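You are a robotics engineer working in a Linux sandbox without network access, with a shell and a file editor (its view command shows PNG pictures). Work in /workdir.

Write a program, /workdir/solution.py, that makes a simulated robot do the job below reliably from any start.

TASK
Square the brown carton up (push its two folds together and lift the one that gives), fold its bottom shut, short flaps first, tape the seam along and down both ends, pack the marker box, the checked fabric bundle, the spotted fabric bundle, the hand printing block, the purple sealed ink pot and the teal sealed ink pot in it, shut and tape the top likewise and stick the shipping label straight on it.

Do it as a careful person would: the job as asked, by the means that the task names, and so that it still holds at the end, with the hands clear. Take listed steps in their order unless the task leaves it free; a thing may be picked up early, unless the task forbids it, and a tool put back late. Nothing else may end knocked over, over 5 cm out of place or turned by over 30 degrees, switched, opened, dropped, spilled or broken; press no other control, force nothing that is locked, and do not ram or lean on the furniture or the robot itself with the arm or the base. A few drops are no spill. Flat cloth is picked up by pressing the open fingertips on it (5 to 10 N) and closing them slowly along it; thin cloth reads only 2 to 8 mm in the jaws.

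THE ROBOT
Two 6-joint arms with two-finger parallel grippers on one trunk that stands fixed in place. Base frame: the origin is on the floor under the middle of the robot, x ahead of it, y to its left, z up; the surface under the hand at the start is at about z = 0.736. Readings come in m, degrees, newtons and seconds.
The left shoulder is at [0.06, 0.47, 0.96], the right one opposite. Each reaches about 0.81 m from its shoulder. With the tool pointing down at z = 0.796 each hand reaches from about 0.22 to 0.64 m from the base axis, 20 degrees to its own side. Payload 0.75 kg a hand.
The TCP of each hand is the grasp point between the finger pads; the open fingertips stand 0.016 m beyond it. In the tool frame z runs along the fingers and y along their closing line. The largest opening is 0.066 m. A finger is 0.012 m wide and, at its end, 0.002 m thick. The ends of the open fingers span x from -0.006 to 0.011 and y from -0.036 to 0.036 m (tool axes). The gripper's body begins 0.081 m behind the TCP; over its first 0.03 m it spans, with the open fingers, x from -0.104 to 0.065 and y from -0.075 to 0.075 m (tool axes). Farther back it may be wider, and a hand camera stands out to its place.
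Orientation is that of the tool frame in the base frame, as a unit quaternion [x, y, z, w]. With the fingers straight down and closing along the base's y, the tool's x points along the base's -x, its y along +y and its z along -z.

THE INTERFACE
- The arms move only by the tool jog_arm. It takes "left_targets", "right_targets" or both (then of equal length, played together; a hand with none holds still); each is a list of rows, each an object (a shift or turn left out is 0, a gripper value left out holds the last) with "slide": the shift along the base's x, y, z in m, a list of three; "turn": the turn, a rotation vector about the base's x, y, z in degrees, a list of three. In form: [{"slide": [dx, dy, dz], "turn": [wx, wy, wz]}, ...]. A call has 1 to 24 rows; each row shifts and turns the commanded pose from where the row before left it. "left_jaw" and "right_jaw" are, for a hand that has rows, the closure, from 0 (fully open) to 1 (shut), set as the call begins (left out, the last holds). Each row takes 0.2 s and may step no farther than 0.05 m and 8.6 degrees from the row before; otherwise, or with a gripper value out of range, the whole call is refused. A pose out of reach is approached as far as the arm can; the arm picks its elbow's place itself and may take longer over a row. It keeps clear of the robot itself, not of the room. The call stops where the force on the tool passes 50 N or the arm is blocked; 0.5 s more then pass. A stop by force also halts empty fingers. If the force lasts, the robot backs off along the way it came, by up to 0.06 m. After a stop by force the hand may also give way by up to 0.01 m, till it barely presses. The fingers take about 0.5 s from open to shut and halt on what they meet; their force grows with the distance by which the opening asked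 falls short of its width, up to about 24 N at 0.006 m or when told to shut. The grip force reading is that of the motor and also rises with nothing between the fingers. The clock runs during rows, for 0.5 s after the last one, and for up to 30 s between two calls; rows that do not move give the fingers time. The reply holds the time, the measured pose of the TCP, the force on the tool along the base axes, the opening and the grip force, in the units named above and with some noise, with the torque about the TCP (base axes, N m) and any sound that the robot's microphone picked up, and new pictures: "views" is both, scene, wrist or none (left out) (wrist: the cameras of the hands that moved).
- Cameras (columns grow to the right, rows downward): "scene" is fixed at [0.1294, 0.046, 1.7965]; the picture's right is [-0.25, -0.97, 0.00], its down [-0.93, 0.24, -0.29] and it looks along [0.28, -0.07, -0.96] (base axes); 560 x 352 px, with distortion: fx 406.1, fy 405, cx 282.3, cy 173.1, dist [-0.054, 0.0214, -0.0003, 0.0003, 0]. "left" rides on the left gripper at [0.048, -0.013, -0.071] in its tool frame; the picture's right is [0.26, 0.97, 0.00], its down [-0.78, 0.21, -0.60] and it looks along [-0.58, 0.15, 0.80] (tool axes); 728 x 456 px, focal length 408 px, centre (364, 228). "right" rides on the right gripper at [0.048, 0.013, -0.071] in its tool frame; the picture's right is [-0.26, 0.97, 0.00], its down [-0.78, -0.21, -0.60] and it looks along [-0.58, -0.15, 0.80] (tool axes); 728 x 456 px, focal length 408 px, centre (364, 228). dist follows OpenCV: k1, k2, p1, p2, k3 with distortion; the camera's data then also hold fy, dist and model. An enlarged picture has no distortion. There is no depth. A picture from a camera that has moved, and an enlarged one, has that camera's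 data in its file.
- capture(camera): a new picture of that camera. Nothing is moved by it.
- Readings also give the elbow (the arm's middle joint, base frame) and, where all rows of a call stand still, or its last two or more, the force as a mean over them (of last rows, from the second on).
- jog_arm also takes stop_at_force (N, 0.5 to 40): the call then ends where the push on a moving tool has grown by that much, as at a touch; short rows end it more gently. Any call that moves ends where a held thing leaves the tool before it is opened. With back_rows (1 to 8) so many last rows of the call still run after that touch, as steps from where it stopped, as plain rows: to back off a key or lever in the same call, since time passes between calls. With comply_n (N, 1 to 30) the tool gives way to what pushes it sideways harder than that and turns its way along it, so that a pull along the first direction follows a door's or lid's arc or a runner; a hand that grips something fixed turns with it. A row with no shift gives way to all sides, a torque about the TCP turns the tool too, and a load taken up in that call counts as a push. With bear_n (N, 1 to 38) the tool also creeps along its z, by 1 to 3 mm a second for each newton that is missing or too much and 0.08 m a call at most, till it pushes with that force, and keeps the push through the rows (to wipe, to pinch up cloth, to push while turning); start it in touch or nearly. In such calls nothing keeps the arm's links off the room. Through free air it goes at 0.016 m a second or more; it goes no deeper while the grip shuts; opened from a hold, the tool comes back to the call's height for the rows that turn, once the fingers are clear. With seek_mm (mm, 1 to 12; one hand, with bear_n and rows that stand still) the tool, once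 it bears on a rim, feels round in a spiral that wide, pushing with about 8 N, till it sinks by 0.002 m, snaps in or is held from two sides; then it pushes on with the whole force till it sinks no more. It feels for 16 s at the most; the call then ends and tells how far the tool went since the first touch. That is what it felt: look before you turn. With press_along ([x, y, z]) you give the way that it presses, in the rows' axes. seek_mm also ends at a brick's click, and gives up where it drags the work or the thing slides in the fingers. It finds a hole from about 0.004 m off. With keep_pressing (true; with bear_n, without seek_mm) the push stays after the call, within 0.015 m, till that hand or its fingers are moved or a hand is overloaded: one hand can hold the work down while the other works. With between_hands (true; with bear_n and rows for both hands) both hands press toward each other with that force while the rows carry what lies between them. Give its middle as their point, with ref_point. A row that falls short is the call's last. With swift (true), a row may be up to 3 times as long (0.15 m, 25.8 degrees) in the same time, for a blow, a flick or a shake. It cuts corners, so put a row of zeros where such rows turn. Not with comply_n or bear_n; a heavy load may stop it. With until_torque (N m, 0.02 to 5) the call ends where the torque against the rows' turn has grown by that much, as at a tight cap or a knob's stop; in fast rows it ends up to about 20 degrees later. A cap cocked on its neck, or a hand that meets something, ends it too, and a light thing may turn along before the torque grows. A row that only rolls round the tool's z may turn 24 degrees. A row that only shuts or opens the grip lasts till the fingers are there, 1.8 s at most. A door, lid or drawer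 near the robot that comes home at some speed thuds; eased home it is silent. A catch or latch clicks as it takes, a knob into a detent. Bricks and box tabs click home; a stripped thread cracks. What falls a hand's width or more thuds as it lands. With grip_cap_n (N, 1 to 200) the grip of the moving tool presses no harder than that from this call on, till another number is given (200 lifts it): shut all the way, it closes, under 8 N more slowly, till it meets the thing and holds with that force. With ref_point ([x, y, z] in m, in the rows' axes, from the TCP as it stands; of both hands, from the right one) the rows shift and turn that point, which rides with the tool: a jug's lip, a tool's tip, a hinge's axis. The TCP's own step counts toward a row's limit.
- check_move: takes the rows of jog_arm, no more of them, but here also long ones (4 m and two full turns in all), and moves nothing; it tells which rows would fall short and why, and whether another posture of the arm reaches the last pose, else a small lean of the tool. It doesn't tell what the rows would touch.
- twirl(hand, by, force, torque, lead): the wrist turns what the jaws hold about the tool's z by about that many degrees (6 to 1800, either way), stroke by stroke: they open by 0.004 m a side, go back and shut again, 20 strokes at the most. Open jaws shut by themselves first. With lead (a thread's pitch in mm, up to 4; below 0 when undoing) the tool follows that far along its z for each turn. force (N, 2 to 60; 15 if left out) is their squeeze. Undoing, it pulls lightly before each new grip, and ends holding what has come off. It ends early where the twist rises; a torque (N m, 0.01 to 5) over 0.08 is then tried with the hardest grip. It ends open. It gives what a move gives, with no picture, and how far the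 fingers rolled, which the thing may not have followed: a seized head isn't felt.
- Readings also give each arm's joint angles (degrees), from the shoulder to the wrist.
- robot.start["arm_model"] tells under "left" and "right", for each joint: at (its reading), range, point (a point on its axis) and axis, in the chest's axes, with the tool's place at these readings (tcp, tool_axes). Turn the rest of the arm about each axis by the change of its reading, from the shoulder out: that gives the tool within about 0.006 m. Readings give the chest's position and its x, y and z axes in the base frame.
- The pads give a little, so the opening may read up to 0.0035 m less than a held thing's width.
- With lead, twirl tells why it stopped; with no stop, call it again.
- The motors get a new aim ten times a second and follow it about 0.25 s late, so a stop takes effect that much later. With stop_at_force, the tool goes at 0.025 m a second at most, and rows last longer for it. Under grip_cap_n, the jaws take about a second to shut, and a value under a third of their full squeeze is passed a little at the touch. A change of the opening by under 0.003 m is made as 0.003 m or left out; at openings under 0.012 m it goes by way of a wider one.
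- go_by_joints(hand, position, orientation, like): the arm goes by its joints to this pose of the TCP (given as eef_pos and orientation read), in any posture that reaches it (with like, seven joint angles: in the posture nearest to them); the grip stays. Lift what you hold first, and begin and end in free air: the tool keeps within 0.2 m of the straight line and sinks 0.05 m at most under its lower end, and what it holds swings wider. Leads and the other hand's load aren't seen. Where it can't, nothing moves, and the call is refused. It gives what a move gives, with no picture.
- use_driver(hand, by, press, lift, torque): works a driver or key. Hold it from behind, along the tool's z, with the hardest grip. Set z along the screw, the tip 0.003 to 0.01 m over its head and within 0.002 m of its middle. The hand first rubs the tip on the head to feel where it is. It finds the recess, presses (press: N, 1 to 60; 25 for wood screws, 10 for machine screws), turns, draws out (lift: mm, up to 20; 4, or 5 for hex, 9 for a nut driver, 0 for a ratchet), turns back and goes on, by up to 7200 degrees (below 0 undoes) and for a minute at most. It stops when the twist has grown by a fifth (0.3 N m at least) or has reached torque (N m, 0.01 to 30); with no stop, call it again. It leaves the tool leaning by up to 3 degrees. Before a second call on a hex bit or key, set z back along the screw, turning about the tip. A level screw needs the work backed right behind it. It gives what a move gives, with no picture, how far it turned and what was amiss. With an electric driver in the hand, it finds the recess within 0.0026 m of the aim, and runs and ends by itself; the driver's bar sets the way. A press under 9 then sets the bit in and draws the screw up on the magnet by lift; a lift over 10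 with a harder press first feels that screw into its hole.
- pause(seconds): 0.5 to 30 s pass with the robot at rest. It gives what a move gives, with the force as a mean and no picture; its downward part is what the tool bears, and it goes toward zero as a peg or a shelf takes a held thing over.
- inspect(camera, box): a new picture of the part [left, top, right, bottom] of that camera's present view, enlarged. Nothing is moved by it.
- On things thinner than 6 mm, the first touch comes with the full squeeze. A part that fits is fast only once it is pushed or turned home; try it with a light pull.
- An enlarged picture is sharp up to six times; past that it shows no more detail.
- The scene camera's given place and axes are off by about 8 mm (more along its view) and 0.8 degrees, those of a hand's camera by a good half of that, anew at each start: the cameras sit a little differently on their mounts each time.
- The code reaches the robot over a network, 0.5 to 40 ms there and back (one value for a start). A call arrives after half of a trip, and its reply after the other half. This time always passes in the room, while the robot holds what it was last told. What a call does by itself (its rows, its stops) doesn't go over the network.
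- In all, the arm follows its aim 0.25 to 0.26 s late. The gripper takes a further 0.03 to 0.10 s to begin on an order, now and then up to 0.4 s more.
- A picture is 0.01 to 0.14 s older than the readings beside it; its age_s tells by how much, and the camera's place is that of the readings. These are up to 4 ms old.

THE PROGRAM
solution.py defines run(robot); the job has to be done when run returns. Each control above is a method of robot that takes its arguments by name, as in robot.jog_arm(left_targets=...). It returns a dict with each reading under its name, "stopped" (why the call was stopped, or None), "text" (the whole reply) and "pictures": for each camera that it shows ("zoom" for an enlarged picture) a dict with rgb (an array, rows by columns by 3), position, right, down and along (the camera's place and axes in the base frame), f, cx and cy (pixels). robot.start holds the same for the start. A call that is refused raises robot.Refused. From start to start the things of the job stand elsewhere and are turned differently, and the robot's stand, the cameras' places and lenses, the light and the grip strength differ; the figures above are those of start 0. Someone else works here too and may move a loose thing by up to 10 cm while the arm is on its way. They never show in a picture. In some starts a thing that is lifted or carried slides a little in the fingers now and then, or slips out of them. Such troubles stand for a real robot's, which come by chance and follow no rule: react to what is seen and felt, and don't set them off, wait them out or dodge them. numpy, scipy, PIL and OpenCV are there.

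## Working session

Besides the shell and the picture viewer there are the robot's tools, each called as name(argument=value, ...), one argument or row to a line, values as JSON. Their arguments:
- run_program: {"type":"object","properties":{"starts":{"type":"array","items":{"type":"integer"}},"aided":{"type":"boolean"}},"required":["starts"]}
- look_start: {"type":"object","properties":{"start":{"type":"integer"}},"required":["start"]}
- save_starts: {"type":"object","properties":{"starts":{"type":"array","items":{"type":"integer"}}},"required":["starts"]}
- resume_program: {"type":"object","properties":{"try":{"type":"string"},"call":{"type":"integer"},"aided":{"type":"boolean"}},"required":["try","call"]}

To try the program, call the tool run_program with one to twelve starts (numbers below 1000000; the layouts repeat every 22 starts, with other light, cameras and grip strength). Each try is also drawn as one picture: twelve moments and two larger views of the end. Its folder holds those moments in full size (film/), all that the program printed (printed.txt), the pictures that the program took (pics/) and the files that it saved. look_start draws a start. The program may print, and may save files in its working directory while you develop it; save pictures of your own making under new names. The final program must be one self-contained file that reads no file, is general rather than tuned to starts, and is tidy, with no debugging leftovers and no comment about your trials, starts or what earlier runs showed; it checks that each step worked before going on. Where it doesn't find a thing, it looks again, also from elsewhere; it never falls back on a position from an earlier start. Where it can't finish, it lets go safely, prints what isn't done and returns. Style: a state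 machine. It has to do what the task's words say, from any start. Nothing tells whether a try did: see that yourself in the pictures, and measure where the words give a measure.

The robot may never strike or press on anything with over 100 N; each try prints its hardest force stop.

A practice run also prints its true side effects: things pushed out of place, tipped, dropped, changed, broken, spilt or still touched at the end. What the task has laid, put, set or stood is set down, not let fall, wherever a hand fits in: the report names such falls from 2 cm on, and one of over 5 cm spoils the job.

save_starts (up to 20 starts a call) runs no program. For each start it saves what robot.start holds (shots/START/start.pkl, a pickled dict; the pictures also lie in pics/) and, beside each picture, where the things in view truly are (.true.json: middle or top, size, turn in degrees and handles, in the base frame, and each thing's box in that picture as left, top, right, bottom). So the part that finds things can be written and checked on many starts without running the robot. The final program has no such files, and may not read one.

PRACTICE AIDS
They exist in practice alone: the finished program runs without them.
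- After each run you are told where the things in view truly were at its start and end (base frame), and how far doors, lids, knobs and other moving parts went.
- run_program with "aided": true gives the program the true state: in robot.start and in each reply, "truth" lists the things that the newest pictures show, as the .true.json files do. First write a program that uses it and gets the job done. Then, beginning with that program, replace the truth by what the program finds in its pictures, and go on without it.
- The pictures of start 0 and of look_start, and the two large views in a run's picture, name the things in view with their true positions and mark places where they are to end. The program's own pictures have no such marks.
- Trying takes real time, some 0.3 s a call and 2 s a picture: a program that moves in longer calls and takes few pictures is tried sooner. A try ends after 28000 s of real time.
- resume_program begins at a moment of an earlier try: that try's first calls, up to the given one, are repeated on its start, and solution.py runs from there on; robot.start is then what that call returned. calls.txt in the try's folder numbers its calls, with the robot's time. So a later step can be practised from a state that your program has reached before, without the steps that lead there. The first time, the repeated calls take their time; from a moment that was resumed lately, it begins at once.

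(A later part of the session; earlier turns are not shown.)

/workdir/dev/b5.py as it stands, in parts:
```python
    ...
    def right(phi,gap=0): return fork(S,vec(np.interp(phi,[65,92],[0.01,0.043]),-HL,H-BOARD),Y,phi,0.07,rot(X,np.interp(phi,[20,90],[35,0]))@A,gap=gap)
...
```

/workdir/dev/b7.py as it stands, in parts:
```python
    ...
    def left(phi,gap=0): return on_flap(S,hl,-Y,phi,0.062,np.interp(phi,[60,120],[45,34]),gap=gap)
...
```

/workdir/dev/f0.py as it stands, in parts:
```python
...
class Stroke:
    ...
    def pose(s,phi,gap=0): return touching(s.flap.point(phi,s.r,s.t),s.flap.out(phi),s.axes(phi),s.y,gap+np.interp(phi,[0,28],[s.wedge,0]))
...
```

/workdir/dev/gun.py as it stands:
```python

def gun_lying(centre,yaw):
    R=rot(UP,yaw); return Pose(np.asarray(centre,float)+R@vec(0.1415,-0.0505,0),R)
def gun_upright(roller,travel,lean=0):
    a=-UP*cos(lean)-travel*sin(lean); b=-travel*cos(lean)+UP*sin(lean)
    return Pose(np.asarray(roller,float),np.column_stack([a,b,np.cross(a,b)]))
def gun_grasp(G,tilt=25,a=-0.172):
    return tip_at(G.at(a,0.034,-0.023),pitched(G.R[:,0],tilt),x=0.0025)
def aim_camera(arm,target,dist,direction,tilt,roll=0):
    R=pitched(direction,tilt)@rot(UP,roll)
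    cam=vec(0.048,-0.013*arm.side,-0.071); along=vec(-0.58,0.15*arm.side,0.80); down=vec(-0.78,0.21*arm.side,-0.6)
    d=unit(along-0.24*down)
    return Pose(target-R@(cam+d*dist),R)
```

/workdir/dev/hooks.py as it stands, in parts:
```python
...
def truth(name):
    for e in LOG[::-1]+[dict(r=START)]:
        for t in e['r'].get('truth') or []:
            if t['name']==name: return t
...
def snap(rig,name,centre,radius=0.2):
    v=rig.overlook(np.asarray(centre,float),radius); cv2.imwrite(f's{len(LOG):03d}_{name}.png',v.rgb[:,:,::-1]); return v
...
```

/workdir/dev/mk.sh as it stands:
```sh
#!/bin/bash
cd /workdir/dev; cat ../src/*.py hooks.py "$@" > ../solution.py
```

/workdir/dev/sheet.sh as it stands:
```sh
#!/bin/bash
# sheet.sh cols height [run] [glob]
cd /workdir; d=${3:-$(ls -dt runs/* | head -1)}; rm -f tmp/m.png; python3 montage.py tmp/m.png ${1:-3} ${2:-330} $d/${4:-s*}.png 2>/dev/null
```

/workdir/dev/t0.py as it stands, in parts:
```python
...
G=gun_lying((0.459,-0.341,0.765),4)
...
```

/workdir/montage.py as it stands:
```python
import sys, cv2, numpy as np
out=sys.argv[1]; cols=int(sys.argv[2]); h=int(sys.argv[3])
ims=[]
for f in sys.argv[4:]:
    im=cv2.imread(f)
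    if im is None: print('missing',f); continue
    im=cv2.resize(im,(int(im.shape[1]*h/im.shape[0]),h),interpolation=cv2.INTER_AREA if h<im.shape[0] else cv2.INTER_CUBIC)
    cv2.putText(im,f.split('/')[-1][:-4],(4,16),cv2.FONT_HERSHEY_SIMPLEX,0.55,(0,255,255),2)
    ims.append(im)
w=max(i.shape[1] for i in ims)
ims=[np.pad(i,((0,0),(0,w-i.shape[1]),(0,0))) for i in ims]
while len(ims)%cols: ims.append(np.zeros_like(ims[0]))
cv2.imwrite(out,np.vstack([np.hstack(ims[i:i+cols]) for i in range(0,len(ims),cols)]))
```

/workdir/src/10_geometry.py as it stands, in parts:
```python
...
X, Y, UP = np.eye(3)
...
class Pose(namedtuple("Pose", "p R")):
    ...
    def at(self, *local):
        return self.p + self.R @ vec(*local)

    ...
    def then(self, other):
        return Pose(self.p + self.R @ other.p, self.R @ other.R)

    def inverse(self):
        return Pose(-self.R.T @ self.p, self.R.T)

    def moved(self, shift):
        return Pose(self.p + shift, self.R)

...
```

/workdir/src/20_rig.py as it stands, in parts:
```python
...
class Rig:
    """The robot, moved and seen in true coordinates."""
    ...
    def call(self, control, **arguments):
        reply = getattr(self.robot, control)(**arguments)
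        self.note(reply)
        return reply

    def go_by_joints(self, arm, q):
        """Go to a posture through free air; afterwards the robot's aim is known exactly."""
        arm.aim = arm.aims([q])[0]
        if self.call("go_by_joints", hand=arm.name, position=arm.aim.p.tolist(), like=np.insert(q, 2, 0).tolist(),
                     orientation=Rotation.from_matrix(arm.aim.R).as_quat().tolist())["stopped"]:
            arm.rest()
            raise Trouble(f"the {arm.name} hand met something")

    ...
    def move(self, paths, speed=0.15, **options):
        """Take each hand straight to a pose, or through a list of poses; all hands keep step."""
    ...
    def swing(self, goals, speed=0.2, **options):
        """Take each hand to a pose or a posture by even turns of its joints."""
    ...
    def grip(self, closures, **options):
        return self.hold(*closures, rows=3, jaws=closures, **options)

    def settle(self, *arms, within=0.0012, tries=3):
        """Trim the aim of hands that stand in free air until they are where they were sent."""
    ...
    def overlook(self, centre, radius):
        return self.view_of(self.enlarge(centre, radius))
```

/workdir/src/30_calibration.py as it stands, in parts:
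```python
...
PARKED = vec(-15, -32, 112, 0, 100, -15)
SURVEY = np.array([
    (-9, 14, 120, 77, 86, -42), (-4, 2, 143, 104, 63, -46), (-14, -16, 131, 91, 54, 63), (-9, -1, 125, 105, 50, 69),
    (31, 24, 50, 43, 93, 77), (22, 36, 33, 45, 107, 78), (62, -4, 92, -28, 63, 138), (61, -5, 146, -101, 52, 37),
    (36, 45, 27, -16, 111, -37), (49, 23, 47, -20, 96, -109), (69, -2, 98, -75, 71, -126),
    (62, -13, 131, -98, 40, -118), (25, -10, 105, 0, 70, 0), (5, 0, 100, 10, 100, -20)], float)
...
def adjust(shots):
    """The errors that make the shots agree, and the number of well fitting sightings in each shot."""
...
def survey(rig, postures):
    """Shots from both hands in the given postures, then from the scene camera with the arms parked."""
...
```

```bash
cd /workdir/dev && cat sq.py s4.py b0.py b1.py f0.py
```

```text
def wall():
    w=[x['now'] if 'back' not in x['name'] else 180-x['now'] for x in truths() if x['name'].endswith('wall')]; return w[0] if w else -1
def straddle(K,u,th,gap=0,lift=0):
    be=atan2(0.17*sin(th),0.24+0.17*cos(th)); al=th-be
    h=np.interp(th,[2,20],[0,1]); b2=be*h; a2=th-b2
    out=[]
    for inw,corner,up,lo in ((-u,K+0.24*(u*cos(b2)+UP*sin(b2)),a2,b2),(u,K+0.17*(-u*cos(a2)+UP*sin(a2)),b2,a2)):
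        de=np.interp(th,[2,45,90],[12,14,25]); t=up+de
        s1=np.interp(th,[22,45],[0,1])*0.066*sin(de)/sin(th)
        off=np.interp(th,[22,45],[0,0.0035])
        tip=corner+(inw*cos(lo)-UP*sin(lo))*s1+(-inw*sin(lo)-UP*cos(lo))*off-inw*gap+UP*(lift+np.interp(th,[2,20],[0.0012 if inw[1]>0 else -0.0012,0]))
        if s1>0: tip=tip-inw*off*(1/sin(th/2)-0)*0
        sg=np.sign(inw[1])
        out.append(tip_at(tip,frame(inw*sin(t)-UP*cos(t),(inw*cos(t)+UP*sin(t))*sg),x=0.0025,y=-0.033*sg))
    return out

def wall():
    w=[x['now'] if 'back' not in x['name'] else 180-x['now'] for x in truths() if x['name'].endswith('wall')]; return w[0] if w else -1
def straddle(K,u,th,gap=0,lift=0):
    be=atan2(0.17*sin(th),0.24+0.17*cos(th)); al=th-be
    h=np.interp(th,[2,20],[0,1]); b2=be*h; a2=th-b2
    out=[]
    for inw,corner,up,lo in ((-u,K+0.24*(u*cos(b2)+UP*sin(b2)),a2,b2),(u,K+0.17*(-u*cos(a2)+UP*sin(a2)),b2,a2)):
        de=np.interp(th,[2,45,90],[12,14,25]); t=up+de
        s1=np.interp(th,[22,45],[0,1])*0.066*sin(de)/sin(th)
        off=np.interp(th,[22,45],[0,0.0035])
        tip=corner+(inw*cos(lo)-UP*sin(lo))*s1+(-inw*sin(lo)-UP*cos(lo))*off-inw*gap+UP*(lift+np.interp(th,[2,20],[0.0012 if inw[1]>0 else -0.0012,0]))
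        if s1>0: tip=tip-inw*off*(1/sin(th/2)-0)*0
        sg=np.sign(inw[1])
        out.append(tip_at(tip,frame(inw*sin(t)-UP*cos(t),(inw*cos(t)+UP*sin(t))*sg),x=0.0025,y=-0.033*sg))
    return out
def main(robot):
    rig=Rig(robot); load_cal(rig,0); L,R=rig.arms
    for a in rig.arms: rig.go_by_joints(a,PARKED)
    c=truth('brown carton'); C=np.array(c['centre']); C[2]=c['foot_top_z'][0]
    v=heading(c['yaw']+90-0.4); u=np.cross(UP,v)
    K=C-v*0.005-u*0.12+UP*0.0035
    def stat():
        t=truth('brown carton')
        print(len(LOG),'th',np.round(state),'true',wall(),t['centre'],t['yaw'],t['tilt'],'dist %.3f %.3f'%(norm(L.pose.p-R.pose.p),norm(L.goal.p-R.goal.p)))
    state=[2,0]
    def go(th,f,n=3):
        for k,s in enumerate(np.linspace(state,[th,f],n+1)[1:]):
            a,b=straddle(K,u,s[0]); L.push=-u*s[1]; R.push=u*s[1]
            rig.move({L:a,R:b},speed=0.06,**({'views':'scene'} if k==n-1 else {}))
        state[:]=th,f; stat()
    a,b=straddle(K,u,2,0.006)
    rig.swing({L:a.moved(UP*0.12),R:b.moved(UP*0.12)},jaws={L:0,R:0})
    rig.move({L:a.moved(UP*0.01),R:b.moved(UP*0.01)},speed=0.1); rig.settle(L,R)
    rig.move({L:a,R:b},speed=0.03)
    a,b=straddle(K,u,2,-0.002); rig.move({L:a,R:b},speed=0.02)
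    go(2,19); go(10,19); go(22,10)
    if wall()<10: return
    go(45,4); snap(rig,'a',K+UP*0.1); go(70,4); 
    for top in (95,115,135):
        go(top,4); snap(rig,'a',K+UP*0.1)
        for th in range(top-15,30,-15):
            go(th,0,1)
            if wall()>th+8: snap(rig,'b',K+UP*0.1); break
        go(state[0],4)
    L.push=R.push=np.zeros(3)
    rig.move({R:R.goal.moved(-u*0.08+UP*0.02),L:L.goal.moved(u*0.08+UP*0.02)},speed=0.05,views='scene'); stat()
    rig.call('pause',seconds=10); snap(rig,'free',K+UP*0.1); stat()

HL,HW,WALL,FLAP,BOARD=0.12,0.085,0.101,0.0855,0.0035
def cstat(tag=''):
    t=truth('brown carton'); print(len(LOG),tag,'th',wall(),t['centre'],t['yaw'],t['tilt'],' '.join(f"{x['name'].split()[2][0]}{x['name'].split()[3][0]}={x['now']:.0f}" for x in truths() if 'flap' in x['name']))
def pinch_local(bend,gamma=30,depth=0.04,y=-0.04):
    P=tip_at(vec(HW+BOARD/2,y,WALL+2*FLAP-depth),frame(vec(0,sin(gamma),-cos(gamma)),X),x=0.0025)
    return P.swung(vec(HW,0,WALL+FLAP),Y,-bend)
def corners(th):
    w=vec(-sin(th),cos(th),0)*2*HW
    c=np.array([vec(HW,HL,0),vec(HW,-HL,0),vec(HW,-HL,0)+w,vec(HW,HL,0)+w])
    return np.vstack([c,c+UP*(WALL+2*FLAP)])
def stand_track(q0,S0,S1,th,table,n=36):
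    c=corners(th); m=c.mean(0); out=[]
    q1=joints_for(-1,S1.moved(UP*0.012).then(pinch_local(8)))[0]
    for s in np.linspace(0,1,n+1)[1:]:
        q=q0+(q1-q0)*s; G=pinch_local(np.interp(s,[0,0.3,1],[-18,10,8])).inverse()
        want=S0.at(*m)*(1-s)+S1.at(*m)*s; low=table+np.interp(s,[0,0.2,0.5,1],[0.003,0.003,0.02,0.012])
        def miss(a):
            S=tool_pose(-1,np.r_[a,q[3:]]).then(G)
            return np.r_[(S.at(*m)-want)[:2],S.points(c)[:,2].min()-low]
        if s<=1/n: off=None
        sol=optimize.least_squares(miss,q[:3]).x-q[:3]
        out.append(np.r_[q[:3]+sol,q[3:]])
    return out
def on_flap(S,hinge,inward,phi,r,tilt,direction=None,y=0.0,gap=0.0):
    """tool pose with fingertips on the outer face of a flap at angle phi, r from its hinge"""
    along=UP*cos(phi)+inward*sin(phi); out=UP*sin(phi)-inward*cos(phi)
    A=pitched(inward if direction is None else direction,tilt)
    reach=abs(A[:,0]@out)*0.006
    return S.then(tip_at(hinge+along*r+out*(BOARD+reach+gap),A,x=0.0025,y=y))
def fork(S,hinge,inward,phi,r,A,gap=0.0,opening=0.066):
    """tool (axes A in the box frame, closing line along inward) whose outer fingertip lies on the flap"""
    along=UP*cos(phi)+inward*sin(phi); out=UP*sin(phi)-inward*cos(phi)
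    reach=abs(A[:,0]@out)*0.006+abs(A[:,1]@out)*0.0012
    return S.then(tip_at(hinge+along*r+out*(BOARD+reach+gap),A,x=0.0025,y=-np.sign(A[:,1]@inward)*(opening/2+0.0012)))
def true_tube(table):
    c=truth('brown carton'); th=wall(); R=rot(UP,c['yaw']+90)
    p=np.array(c['centre'])+R@vec(BOARD/2+HW*sin(th),-HW*cos(th),0); p[2]=table
    return Pose(p,R),th
def end_frames(S,th):
    """frames in which the left and the right wall stand as in a square box"""
    R=S.R@rot(UP,th-90)
    return [Pose(S.at(0,s*HL,0)-R@vec(0,s*HL,0),R) for s in (1,-1)]

def main(robot):
    rig=Rig(robot); restore(rig,23,64); L,R=rig.arms
    rig.move({L:L.goal.moved(UP*0.12),R:R.goal.moved(UP*0.14)})
    rig.swing({L:PARKED,R:PARKED},views='scene'); cstat()
    table=0.736; th=36.4; c=truth('brown carton'); v=heading(c['yaw']+90); u=np.cross(UP,v)
    B=np.array(c['centre']); B[2]=table+BOARD; B=B+2*HW*(-u*cos(th)+UP*sin(th))
    S0=Pose(B-UP*HW+v*(FLAP+WALL/2),np.column_stack([UP,u,-v]))
    S1=Pose(vec(0.42,-0.09,table),rot(UP,25))
    P=S0.then(pinch_local(-28)); P=P.moved(UP*(B[2]+0.002-P.at(0,0,0)[2]))
    pre=P.moved(-P.R[:,2]*0.055)
    q,m=joints_for(-1,pre.moved(UP*0.1),vec(70,20,130,45,-50,80)); print(q,m)
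    rig.go_by_joints(R,q); show(rig,'gbj',R); rig.grip({R:0.15,L:1}); rig.move({R:pre}); wsnap(rig,'pre',R); rig.move({R:P},speed=0.08); wsnap(rig,'in',R)
    rig.grip({R:1},views='scene'); show(rig,'grip',R); cstat()
    rig.move({R:S0.then(pinch_local(-18))},speed=0.05)
    path=stand_track(R.goal_q,S0,S1,44,table)
    for k in (slice(0,22),slice(22,36)):
        rig.cross(R,path[k],views='scene'); cstat(); print(R.q.round(),R.goal_q.round()); snap(rig,'st',S1.p+UP*0.15,0.25)
    rig.settle(R)
    rig.move({R:S1.then(pinch_local(2))},speed=0.03,views='scene'); cstat(); show(rig,'down',R); snap(rig,'down',S1.p+UP*0.15,0.25)
    print([ (t['name'],t['centre']) for t in truths() if 'wall' in t['name']], S1.at(HW,0,0.136))

class Flap:
    def __init__(s,S,H,inward):
        s.inward=S.R@inward; short=abs(inward[1])>0.5
        s.hinge=S.at(0,0,H-BOARD*short)-s.inward*(HL if short else HW); s.across=S.R@(X if short else Y); s.size=1 if short else 1.45
        s.axis=np.cross(UP,s.inward)
    def out(s,phi): return UP*sin(phi)-s.inward*cos(phi)
    def point(s,phi,r,t): return s.hinge+s.across*t+r*(UP*cos(phi)+s.inward*sin(phi))+BOARD*s.out(phi)
def flaps(S,H): return [Flap(S,H,d) for d in (-Y,Y,-X,X)]
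def touching(point,out,A,y=0.0,gap=0.0):
    return tip_at(point+out*(0.006*abs(A[:,0]@out)+0.0012*abs(A[:,1]@out)+gap),A,x=0.0025,y=y)
class Stroke:
    def __init__(s,arm,flap,r,t,axes,y=0.0):
        s.arm,s.flap,s.r,s.t,s.axes,s.y=arm,flap,r,t,axes,y; s.wedge=0
    def pose(s,phi,gap=0): return touching(s.flap.point(phi,s.r,s.t),s.flap.out(phi),s.axes(phi),s.y,gap+np.interp(phi,[0,28],[s.wedge,0]))
    def force(s,phi): return np.interp(phi,[0,5,22,55,75,90],[0,0.15,0.27,0.33,0.33,0.27])*s.flap.size/s.r
    def push(s,phi): return -s.force(phi)*s.flap.out(phi)
STR=[1.0]
def bend(rig,strokes,angles,after=None,brace=None):
    for phi in angles:
        for s in strokes: s.arm.push_point=vec(0.0025,s.y,0.016); s.arm.push=s.push(phi)*STR[0]
        ways={s.arm:-s.flap.out(phi) for s in strokes}; goals={s.arm:s.pose(phi) for s in strokes}
        if brace:
            brace.push=-level(s.arm.push); brace.push_point=brace.goal.local(s.flap.point(phi,s.r,s.t)); goals[brace]=brace.goal; ways[brace]=level(s.flap.out(phi))
        rig.move(goals,speed=0.04)
        lack=sum(a.lag()@n for a,n in ways.items())/(0.001+sum(a.give(n) for a,n in ways.items()))
        print(len(LOG),round(phi),'%.2f'%STR[0],*[np.round(-a.lag()@rot(UP,13)*1000) for a in ways])
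        STR[0]=np.clip(STR[0]+0.6*lack/s.force(max(phi,20)),0.5,1.7)
        if after: after(phi)
```

```bash
cd /workdir/dev && for r in 046 048 049; do echo "#### $r"; awk '/^def main/,0' ../runs/${r}_start0/solution.py; done; echo '### f3'; cat f3.py
```

```text
#### 046
def main(robot):
    rig=Rig(robot); restore(rig,31,85); L,R=rig.arms; table=0.736; H=WALL+FLAP
    S=Pose(vec(0.385,-0.11,table),rot(UP,13)); STR[0]=1.3
    def see(tag,name=None):
        snap(rig,name or str(tag),S.p+UP*0.2,0.2); cstat(tag); T=true_tube(table)[0]; print('    box',np.round(S.local(T.p)*1000)[:2],round(bearing(T.R[:,0])-bearing(S.R[:,0])))
    P=S.then(pinch_local(2)); rig.move({R:[R.goal.moved(UP*0.01),P.moved(UP*0.01),P,P.moved(S.R@vec(0.006,0,-0.006))]},speed=0.04); S=S.moved(S.R@vec(0.008,0,0))
    lf,rf,bf,ff=flaps(S,H)
    sl=Stroke(L,lf,0.057,0.034,lambda p:rot(lf.out(p),10)@pitched(lf.inward,46))
    corner=S.at(HW,HL,0); P=sl.pose(0); tip=P.at(0,-0.026,0.016)
    arc=[P.moved(corner+rot(UP,th-90)@(tip-corner)-tip) for th in range(0,91,15)]
    rig.swing({L:arc[0].moved(UP*0.07)},jaws={L:0.24})
    R.relax(); rig.move({L:arc,R:[R.goal]*len(arc)},speed=0.07)
    bend(rig,[sl],(14,28,42),None,R); see('first')
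    R.relax(); L.relax(L.push*vec(0.3,0.3,1)); rig.hold(L,R,rows=2)
    rig.grip({R:0.3}); rig.move({R:[R.goal.moved(S.R@vec(0,-0.035,0.06)),R.goal.moved(S.R@vec(-0.03,-0.1,0.07))]},speed=0.08)
    see('free'); S,th=true_tube(table); lf,rf,bf,ff=flaps(S,H); rf=Flap(end_frames(S,th)[1],H,Y)
    sr=Stroke(R,rf,0.052,HW+BOARD/2-0.029,lambda p:pitched(S.R@Y,52),y=0.029)
    P=sr.pose(0,0.02); rig.swing({R:P.moved(UP*0.07)},jaws={R:0.15}); rig.move({R:[P,sr.pose(0,0.003)]},speed=0.08)
    L.push=sl.push(42)*STR[0]*vec(0.6,0.6,1)
    bend(rig,[sr],(14,28,42)); see('second')
    bend(rig,[sl,sr],(54,66,78,89)); see('both')
    R.push_point=vec(0.0025,0,0.016)
    rig.grip({R:1}); see('pinch'); show(rig,'pinch',R); P=R.goal
    for a in (20,42):
        rig.move({R:P.swung(bf.hinge,bf.axis,a)},speed=0.04); see(a); show(rig,'lev',R)
    wsnap(rig,'l',L); wsnap(rig,'r',R)
#### 048
def main(robot):
    rig=Rig(robot); restore(rig,47,104); L,R=rig.arms; table=0.736; H=WALL+FLAP
    STR[0]=1.25
    snap(rig,'start',vec(0.39,-0.1,0.93),0.2)
    S,th=true_tube(table); lf,rf,bf,ff=flaps(S,H); lf=Flap(end_frames(S,th)[0],H,-Y); rf=Flap(end_frames(S,th)[1],H,Y)
    print(S.p,bearing(S.R[:,0]),th)
    def see(tag,name=None):
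        snap(rig,name or str(tag),S.p+UP*0.2,0.2); cstat(tag); T=true_tube(table)[0]; print('    box',np.round(S.local(T.p)*1000)[:2],round(bearing(T.R[:,0])-bearing(S.R[:,0])))
    sl=Stroke(L,lf,0.052,-(HW+BOARD/2-0.026),lambda p:pitched(-S.R@Y,50),y=0.026)
    P=sl.pose(0,0.015)
    rig.move({L:[L.goal.moved(S.R@Y*0.03),P.moved(S.R@Y*0.03),P]},jaws={L:0.24}); print(L.q); rig.move({L:[sl.pose(15),sl.pose(35)]},speed=0.06)
    k=STR[0]; STR[0]=0.7; bend(rig,[sl],(55,72,88),None,R); STR[0]=k
    R.relax(); L.relax(-UP*3); rig.hold(L,R); see('again'); print(L.q)
    rig.grip({L:1}); show(rig,'pinch',L); see('pinch')
    rig.grip({R:0.3}); rig.move({R:[R.goal.moved(S.R@vec(0,-0.035,0.06)),R.goal.moved(S.R@vec(-0.03,-0.1,0.07))]},speed=0.08)
    sr=Stroke(R,rf,0.068,0.01,lambda p:pitched(S.R@Y,55))
    P=sr.pose(0,0.02); rig.swing({R:P.moved(UP*0.05)},jaws={R:1}); rig.move({R:[P,sr.pose(0,0.003)]},speed=0.08)
    bend(rig,[sr],(15,30,45),None,L); see('second')
    bend(rig,[sr],(60,75,89),None,L); L.relax(); rig.hold(L); see('both'); P=L.goal
    for a in (42,):
        rig.move({L:[P.swung(ff.hinge,ff.axis,b) for b in (a/2,a)]},speed=0.04); see(a); show(rig,'lev',L)
    wsnap(rig,'r',R); wsnap(rig,'l',L)
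#### 049
def main(robot):
    rig=Rig(robot); restore(rig,48,118); L,R=rig.arms; table=0.736; H=WALL+FLAP
    STR[0]=1.25
    snap(rig,'start',vec(0.39,-0.1,0.93),0.2)
    S,th=true_tube(table); lf,rf,bf,ff=flaps(S,H); lf=Flap(end_frames(S,th)[0],H,-Y); rf=Flap(end_frames(S,th)[1],H,Y)
    print(S.p,bearing(S.R[:,0]),th)
    def see(tag,name=None):
        snap(rig,name or str(tag),S.p+UP*0.2,0.2); cstat(tag); T=true_tube(table)[0]; print('    box',np.round(S.local(T.p)*1000)[:2],round(bearing(T.R[:,0])-bearing(S.R[:,0])))
    sr=Stroke(R,rf,0.06,0.02,lambda p:pitched(S.R@Y,60))
    P=sr.pose(0,0.02); rig.swing({R:P.moved(UP*0.05)},jaws={R:1}); rig.move({R:[P,sr.pose(0,0.003)]},speed=0.08)
    bend(rig,[sr],(15,30,45,60,75,90),None,L); L.relax(); rig.hold(L); see('both'); P=L.goal
    L.push_point=P.local(ff.hinge); L.push=-UP*6; L.twist=ff.axis*0.5
    rig.move({L:P.swung(ff.hinge,ff.axis,20)},speed=0.04); show(rig,'lev',L); L.twist=ff.axis*0.6
    rig.move({L:P.swung(ff.hinge,ff.axis,42)},speed=0.04); see(42); show(rig,'lev',L)
    R.relax(); rig.move({R:[R.goal.moved(S.R@vec(0,-0.01,0.03)),R.goal.moved(S.R@vec(0,-0.08,0.08))]},speed=0.08); see('off')
    sb=Stroke(R,bf,0.068,-0.045,lambda p:pitched(S.R@Y,55),y=-0.019)
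    P=sb.pose(0,0.012); rig.move({R:[P.moved(S.R@vec(0,-0.09,0.02)),P]},jaws={R:0.45},speed=0.08); rig.move({R:sb.pose(0,0.002)},speed=0.04); see('fork')
    STR[0]=1.2
    bend(rig,[sb],(15,30,45),None,L); see('b45')
    bend(rig,[sb],(60,75,90),None,L); see('b90')
    wsnap(rig,'r',R); wsnap(rig,'l',L)
### f3

def main(robot):
    rig=Rig(robot); restore(rig,49,137); L,R=rig.arms; table=0.736; H=WALL+FLAP
    snap(rig,'start',vec(0.39,-0.1,0.93),0.2)
    S,th=true_tube(table); lf,rf,bf,ff=flaps(S,H)
    print(S.p,bearing(S.R[:,0]),th)
    def see(tag,name=None):
        snap(rig,name or str(tag),S.p+UP*0.2,0.2); cstat(tag); T=true_tube(table)[0]; print('    box',np.round(S.local(T.p)*1000)[:2],round(bearing(T.R[:,0])-bearing(S.R[:,0])))
    sb=Stroke(R,bf,0.062,-0.05,lambda p:pitched(S.R@heading(90+p/6),55))
    sb.wedge=0.014; P=sb.pose(0,0.012); rig.move({R:[P.moved(S.R@vec(0,-0.06,0.04)),P]},speed=0.08); rig.move({R:sb.pose(0,0.002)},speed=0.04); see('fork'); print(R.q)
    STR[0]=1.1
    bend(rig,[sb],(15,30,45),None,L); see('b45')
    bend(rig,[sb],(60,75,90),None,L); see('b90')
    R.relax(-UP*18); L.relax(); rig.hold(L,R,rows=2); show(rig,'press')
    P=L.goal; rig.move({L:P.swung(ff.hinge,ff.axis,-22)},speed=0.05); rig.grip({L:0.45}); see('open')
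    P=L.goal; rig.move({L:P.moved(-P.R[:,2]*0.09)},speed=0.08); see('out')
    sf=Stroke(L,ff,0.066,0.05,lambda p:pitched(-S.R@Y,35),y=-0.019)
    rig.move({L:[sf.pose(15,0.01).moved(S.R@vec(0,0.04,0.04)),sf.pose(15,0.01)]},speed=0.08); print(L.q)
    STR[0]=0.7; bend(rig,[sf],(30,45),None,None); see('f45')
    STR[0]=1.1; bend(rig,[sf],(60,75,90),None,None); see('f90')
    L.relax(-UP*15); R.relax(); rig.hold(L,R,rows=2); rig.move({R:R.goal.moved(S.R@vec(0,-0.06,0.08))}); see('held'); show(rig,'held',L)
```

```bash
cd /workdir/dev && cat t0.py t1.py t2.py t3.py
```

```text
def setup(robot,run,call,H=WALL+FLAP):
    global rig,L,R,S,table,TOP
    rig=Rig(robot); restore(rig,run,call); L,R=rig.arms; table=0.736; TOP=H+0.0015
    rig.overlook(vec(0.39,-0.1,0.93),0.2)
    S,th=true_tube(table); print(S.p,bearing(S.R[:,0]),th)
def see(tag,name=None):
    snap(rig,name or str(tag),S.p+UP*TOP,0.2); cstat(tag); T=true_tube(table)[0]; print('    box',np.round(S.local(T.p)*1000)[:2],round(bearing(T.R[:,0])-bearing(S.R[:,0])))
G=gun_lying((0.459,-0.341,0.765),4)
TG=gun_grasp(G,12,-0.178); HG=TG.inverse().then(G.swung(TG.p,G.R[:,1],1))
HG=HG.then(Pose(vec(-0.004,0,-0.008),np.eye(3)))
END=HL+BOARD; RR=0.012
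def tool(y,z,lean,x=0,skew=0): return S.then(gun_upright(vec(x,y+0.024*sin(skew),TOP+z),heading(90+skew),lean)).then(HG.inverse())
def roller(tag):
    P=S.inverse().then(R.pose.then(HG)); print(len(LOG),tag,'roller',np.round((P.p-UP*TOP)*1000,1),'lean',round(atan2(-P.R[1,0],-P.R[2,0]),1),'op',round(R.opening*1000,1),'q2',round(R.q[2]),'F',np.round(rig.reply['right_ft_force']@S.R),'roll Nm %.2f'%roll_torque(),rig.reply.get('heard',''))
def gunerr():
    t=truth('red tape gun'); print('   gun err',np.round((np.array(t['centre'])-R.pose.then(HG).at(-0.1415,0.0505,0))@S.R*1000),t['yaw'],t['tilt'],[x['name'] for x in truths() if 'tape' in x['name']])
def go(y,z,lean,F=(0,0,0),speed=0.04,x=0,skew=0):
    R.push_point=HG.p; R.push=S.R@vec(*F); rig.move({R:tool(y,z,lean,x,skew)},speed=speed)
def fix_droop():
    global HG
    d=truth('red tape gun')['tilt']-90; HG=HG.swung(vec(0,0,0),HG.R[:,1],d); print('droop more',d)
def roll_torque():
    qa=joints_for(-1,R.aim,R.read_q)[0]; load=weight_torques(-1,R.q); d=qa-R.read_q+Arm.SAG[0]+Arm.SAG[1]*load
    return np.radians(d[5])*9.5
def put_gun():
    T=G.then(HG.inverse())
    rig.swing({R:T.moved(UP*0.3)},speed=0.12); wsnap(rig,'flat',R); gunerr(); rig.move({R:T.moved(UP*0.03)}); rig.settle(R); rig.move({R:T},speed=0.03); rig.grip({R:0.35}); rig.move({R:T.moved(UP*0.2)})
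def wall_look(name='wall'):
    P=aim_camera(R,S.at(0,-END,TOP-0.03),0.2,heading(bearing(S.R[:,1])-25),25); rig.swing({R:P},jaws={R:0}); wsnap(rig,name,R)
def rectify(v,o,u,w,name,W=0.2,Hh=0.13):
    a,b=np.meshgrid(np.arange(-W/2,W/2,0.0004),np.arange(-0.01,Hh,0.0004)); px=v.project(o+a[...,None]*u+b[...,None]*w).astype(np.float32)
    im=cv2.remap(v.rgb,px[...,0],px[...,1],cv2.INTER_LINEAR); im=(255*(im/255.)**0.6).astype(np.uint8)
    for k in range(0,13): im[25+25*k,:30 if k%2==0 else 15]=255
    cv2.imwrite(f's{len(LOG):03d}_{name}.png',im[:,:,::-1])

def main(robot):
    setup(robot,51,168); T=TG
    rig.swing({R:T.moved(UP*0.25)},jaws={R:0.35}); rig.move({R:T.moved(UP*0.04)}); rig.settle(R); rig.move({R:T},speed=0.05)
    rig.grip({R:1}); show(rig,'grip',R)
    rig.move({R:T.moved(UP*0.05)},speed=0.05)
    rig.move({R:T.moved(UP*0.3)},speed=0.1)
    U=tool(-0.135,0.04,-10); q,m=joints_for(-1,U); print(q,m,R.q)
    rig.swing({R:q},speed=0.1); rig.settle(R); see('up'); wsnap(rig,'l',L); gunerr(); fix_droop(); gunerr()
    go(-END-RR-0.012,0.02,-10); go(-END-RR-0.008,-0.045,-10); rig.settle(R); roller('near')
    go(-END-RR,-0.045,-10); roller('touch')
    go(-END-RR,-0.045,-10,(0,4,0)); roller('press'); see('press'); gunerr()
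    go(-END-RR,-0.005,-10,(0,4,0)); roller('up'); see('wall'); wsnap(rig,'l',L); gunerr()
    go(-END-RR*0.7,RR*0.7,-8,(0,3,-3)); roller('corner')
    go(-END,RR,0,(0,0,-6)); roller('corner')
    go(-0.03,RR,0,(0,0,-6)); roller('top'); see('top'); wsnap(rig,'l',L); gunerr()

def ripped(): return 'rip' in (rig.reply.get('heard') or '')
def main(robot):
    setup(robot,54,190)
    Y0=-END-RR
    go(Y0-0.008,-0.038,-8); rig.settle(R); roller('near')
    for z in (-0.038,-0.014):
        for f in (0,1.5,2.5,3.5,4.5,5.5):
            go(Y0,z,-8,(0,f,0)); roller(f'z {z} f {f}')
            if ripped(): break
    go(Y0-0.002,0.018,-5); roller('over'); go(-0.108,0.018,-5); roller('over')
    for y in (-0.108,-0.084):
        for f in (0,2,4,6,8):
            go(y,RR,-5,(0,0,-f)); roller(f'y {y} f {f}')
            if ripped(): break
    for y in np.arange(-0.078,0.02,0.006): go(y,RR,-8,(0,0,-5)); roller('y')
    see('half'); wsnap(rig,'l',L)
    L.relax(); rig.move({L:L.goal.moved(UP*0.01)},speed=0.03); see('lift'); rig.move({L:L.goal.moved(S.R@vec(0,0.1,0.05))}); see('away')

def ripped(): return 'rip' in (rig.reply.get('heard') or '')
def main(robot):
    setup(robot,61,260)
    Y1=END+RR; sk=20
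    for z in (-0.011,-0.03,-0.05):
        for f in (5.5,7,8.5):
            go(Y1,z,55,(0,-f,0),skew=sk); roller(f'z {z} f {f}')
            if ripped(): break
    see('far'); gunerr()
    go(Y1,-0.045,40,(0,-2,0),skew=sk); roller('cut')
    go(Y1+0.015,-0.05,30,skew=sk); go(Y1+0.015,0.03,25,skew=sk); go(0.05,0.12,0,speed=0.1); go(-0.1,0.12,0,speed=0.1); roller('away')
    L.relax(); rig.move({L:L.goal.moved(S.R@vec(0,0.05,0.05))},speed=0.05)
    snap(rig,'g',R.pose.p); gunerr(); put_gun()
    P=aim_camera(L,S.at(0,END,TOP-0.04),0.22,heading(bearing(-S.R[:,1])+5),25); rig.swing({L:P},jaws={L:0}); v=wsnap(rig,'lw',L); rectify(v,S.at(0,END,TOP),S.R[:,0],-UP,'lwr')
    P=aim_camera(R,S.at(0,-END,TOP-0.03),0.2,heading(bearing(S.R[:,1])-25),25); rig.swing({R:P},jaws={R:0}); v=wsnap(rig,'rw',R); rectify(v,S.at(0,-END,TOP),S.R[:,0],-UP,'rwr')
    see('done')
```

View /workdir/start0/pics/000_scene.png

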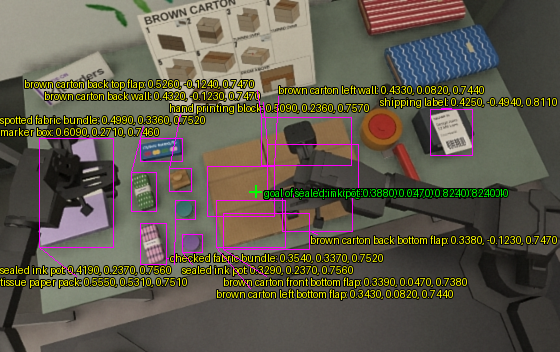

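```bash
cd /workdir && ls runs | tail -5; ls runs/062_start0; cd dev && ./sheet.sh 3 330 runs/062_start0; cat ../runs/062_start0/calls.txt | tail -3; du -sh ../runs; df -h . | tail -1
```

```text
058_start0
059_start0
060_start0
061_start0
062_start0
calls.txt
film
film.png
log.pkl
pics
printed.txt
s273_far.png
s280_g.png
s283_flat.png
s290_lw.png
s290_lwr.png
s292_rw.png
s292_rwr.png
s293_done.png
solution.py
291 343.0 s jog_arm
292 343.0 s capture
293 343.0 s inspect
411M	../runs
/dev/vda        252G  1.9G   80G   3% /
```

View /workdir/tmp/m.png

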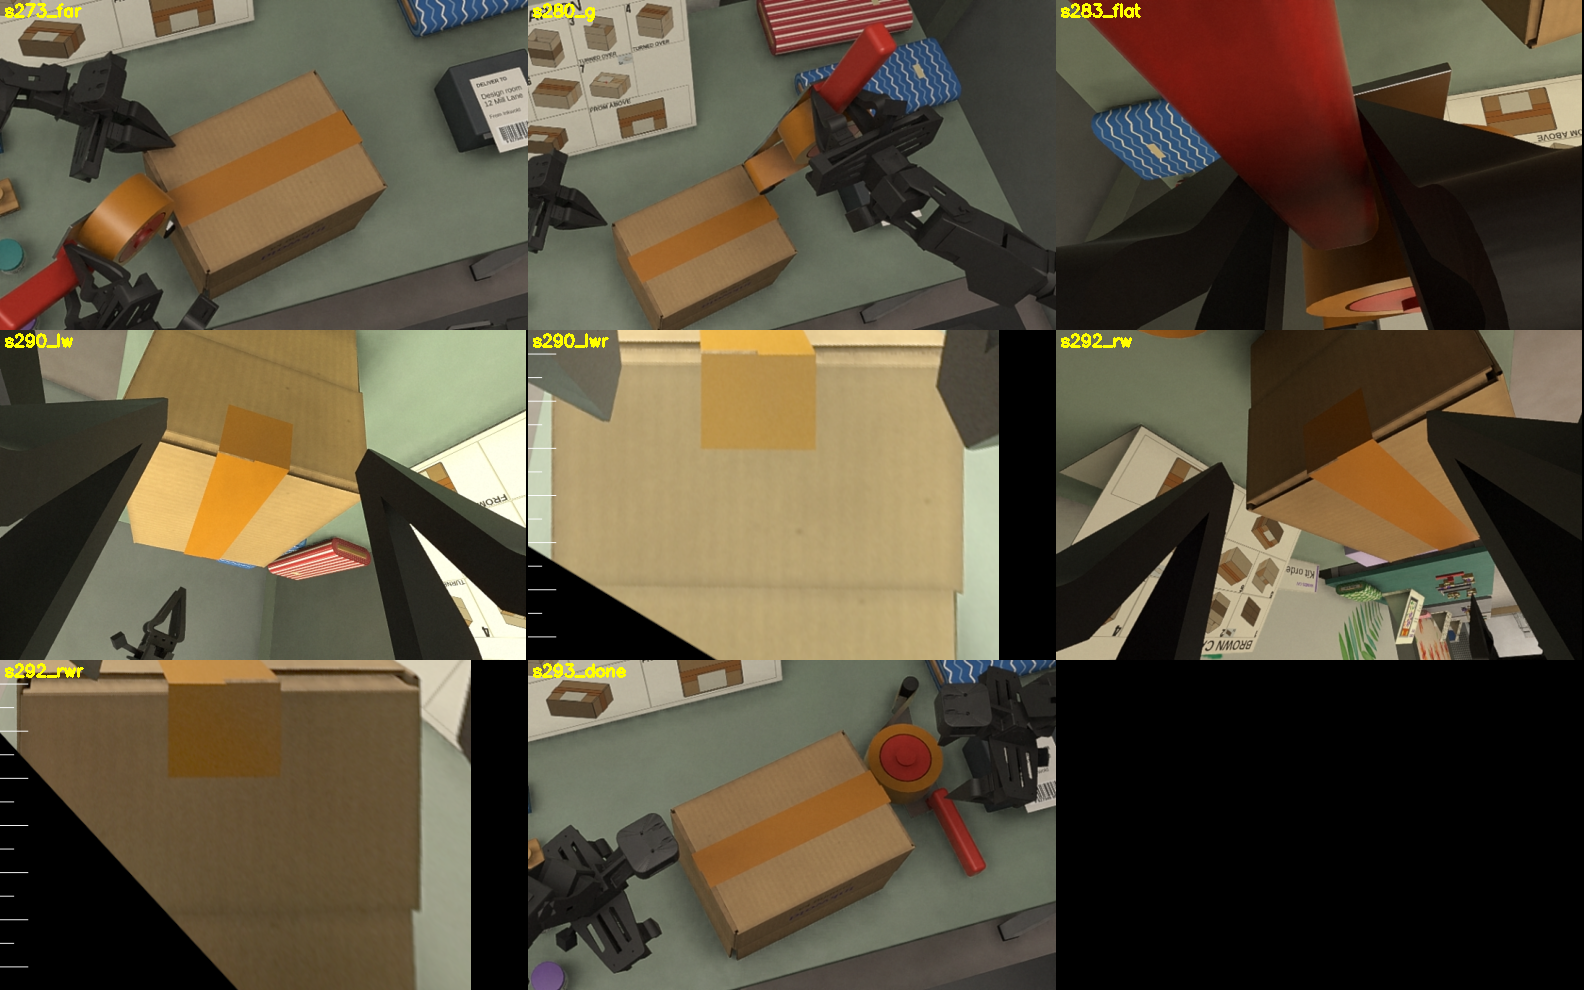

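```bash
cd /workdir/dev && cat > c2.py <<'EOF'

def calibrate(rig):
    for a in rig.arms: rig.go_by_joints(a,PARKED)
    shots=survey(rig,SURVEY)
    t=time.time(); errors,counts=adjust(shots)
    print('cal %.1f s'%(time.time()-t),counts.astype(int)); print(np.round(errors[:6],1),np.round(errors[12:18],1))
    pickle.dump([(s.picture,s.side,s.q) for s in shots],open('shots.pkl','wb')); pickle.dump(errors,open('errors.pkl','wb'))
    rig.left.error,rig.right.error,rig.scene_error=errors[:12],errors[12:24],errors[24:]
    for a in rig.arms: a.goal_q=a.goal_q+a.error[:6]
def main(robot):
    rig=Rig(robot); calibrate(rig); L,R=rig.arms
    snap(rig,'carton',(0.42,0,0.74),0.25); snap(rig,'items',(0.48,0.3,0.75),0.22); snap(rig,'gun',(0.46,-0.38,0.76),0.25)
    def gun():
        t=truth('red tape gun'); return t
    t=gun(); print('gun',t['centre'],t['yaw'],t['tilt'],'label',truth('shipping label')['centre'],truth('shipping label')['yaw'],'carton',truth('brown carton')['centre'],truth('brown carton')['yaw'])
    for tilt,a in ((12,-0.178),(25,-0.172),(-12,-0.186),(40,-0.168)):
        t=gun(); G=gun_lying(t['centre'],t['yaw']); T=gun_grasp(G,tilt,a)
        try:
            rig.swing({R:T.moved(UP*0.12)},jaws={R:0.35}); rig.move({R:T.moved(UP*0.04)}); rig.settle(R); rig.move({R:T},speed=0.05)
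        except Trouble as e: print(e); continue
        rig.grip({R:1}); op=R.opening
        rig.move({R:T.moved(UP*0.05)},speed=0.05); rig.move({R:T.moved(UP*0.12)},speed=0.1); rig.call('pause',seconds=4)
        rig.overlook(R.pose.p,0.2); u=gun(); P=R.pose.then(T.inverse())
        print(tilt,a,'op %.1f %.1f'%(op*1000,R.opening*1000),'F',rig.reply['right_grip_force'],'tilt',u['tilt'],'yaw',u['yaw']-t['yaw'],np.round((np.array(u['centre'])-P.at(*t['centre']))@G.R*1000))
        rig.move({R:T},speed=0.06); rig.grip({R:0.35}); rig.move({R:T.moved(UP*0.12)}); rig.overlook(T.p,0.2)
EOF
./mk.sh gun.py c2.py
```

```text
(no output)
```

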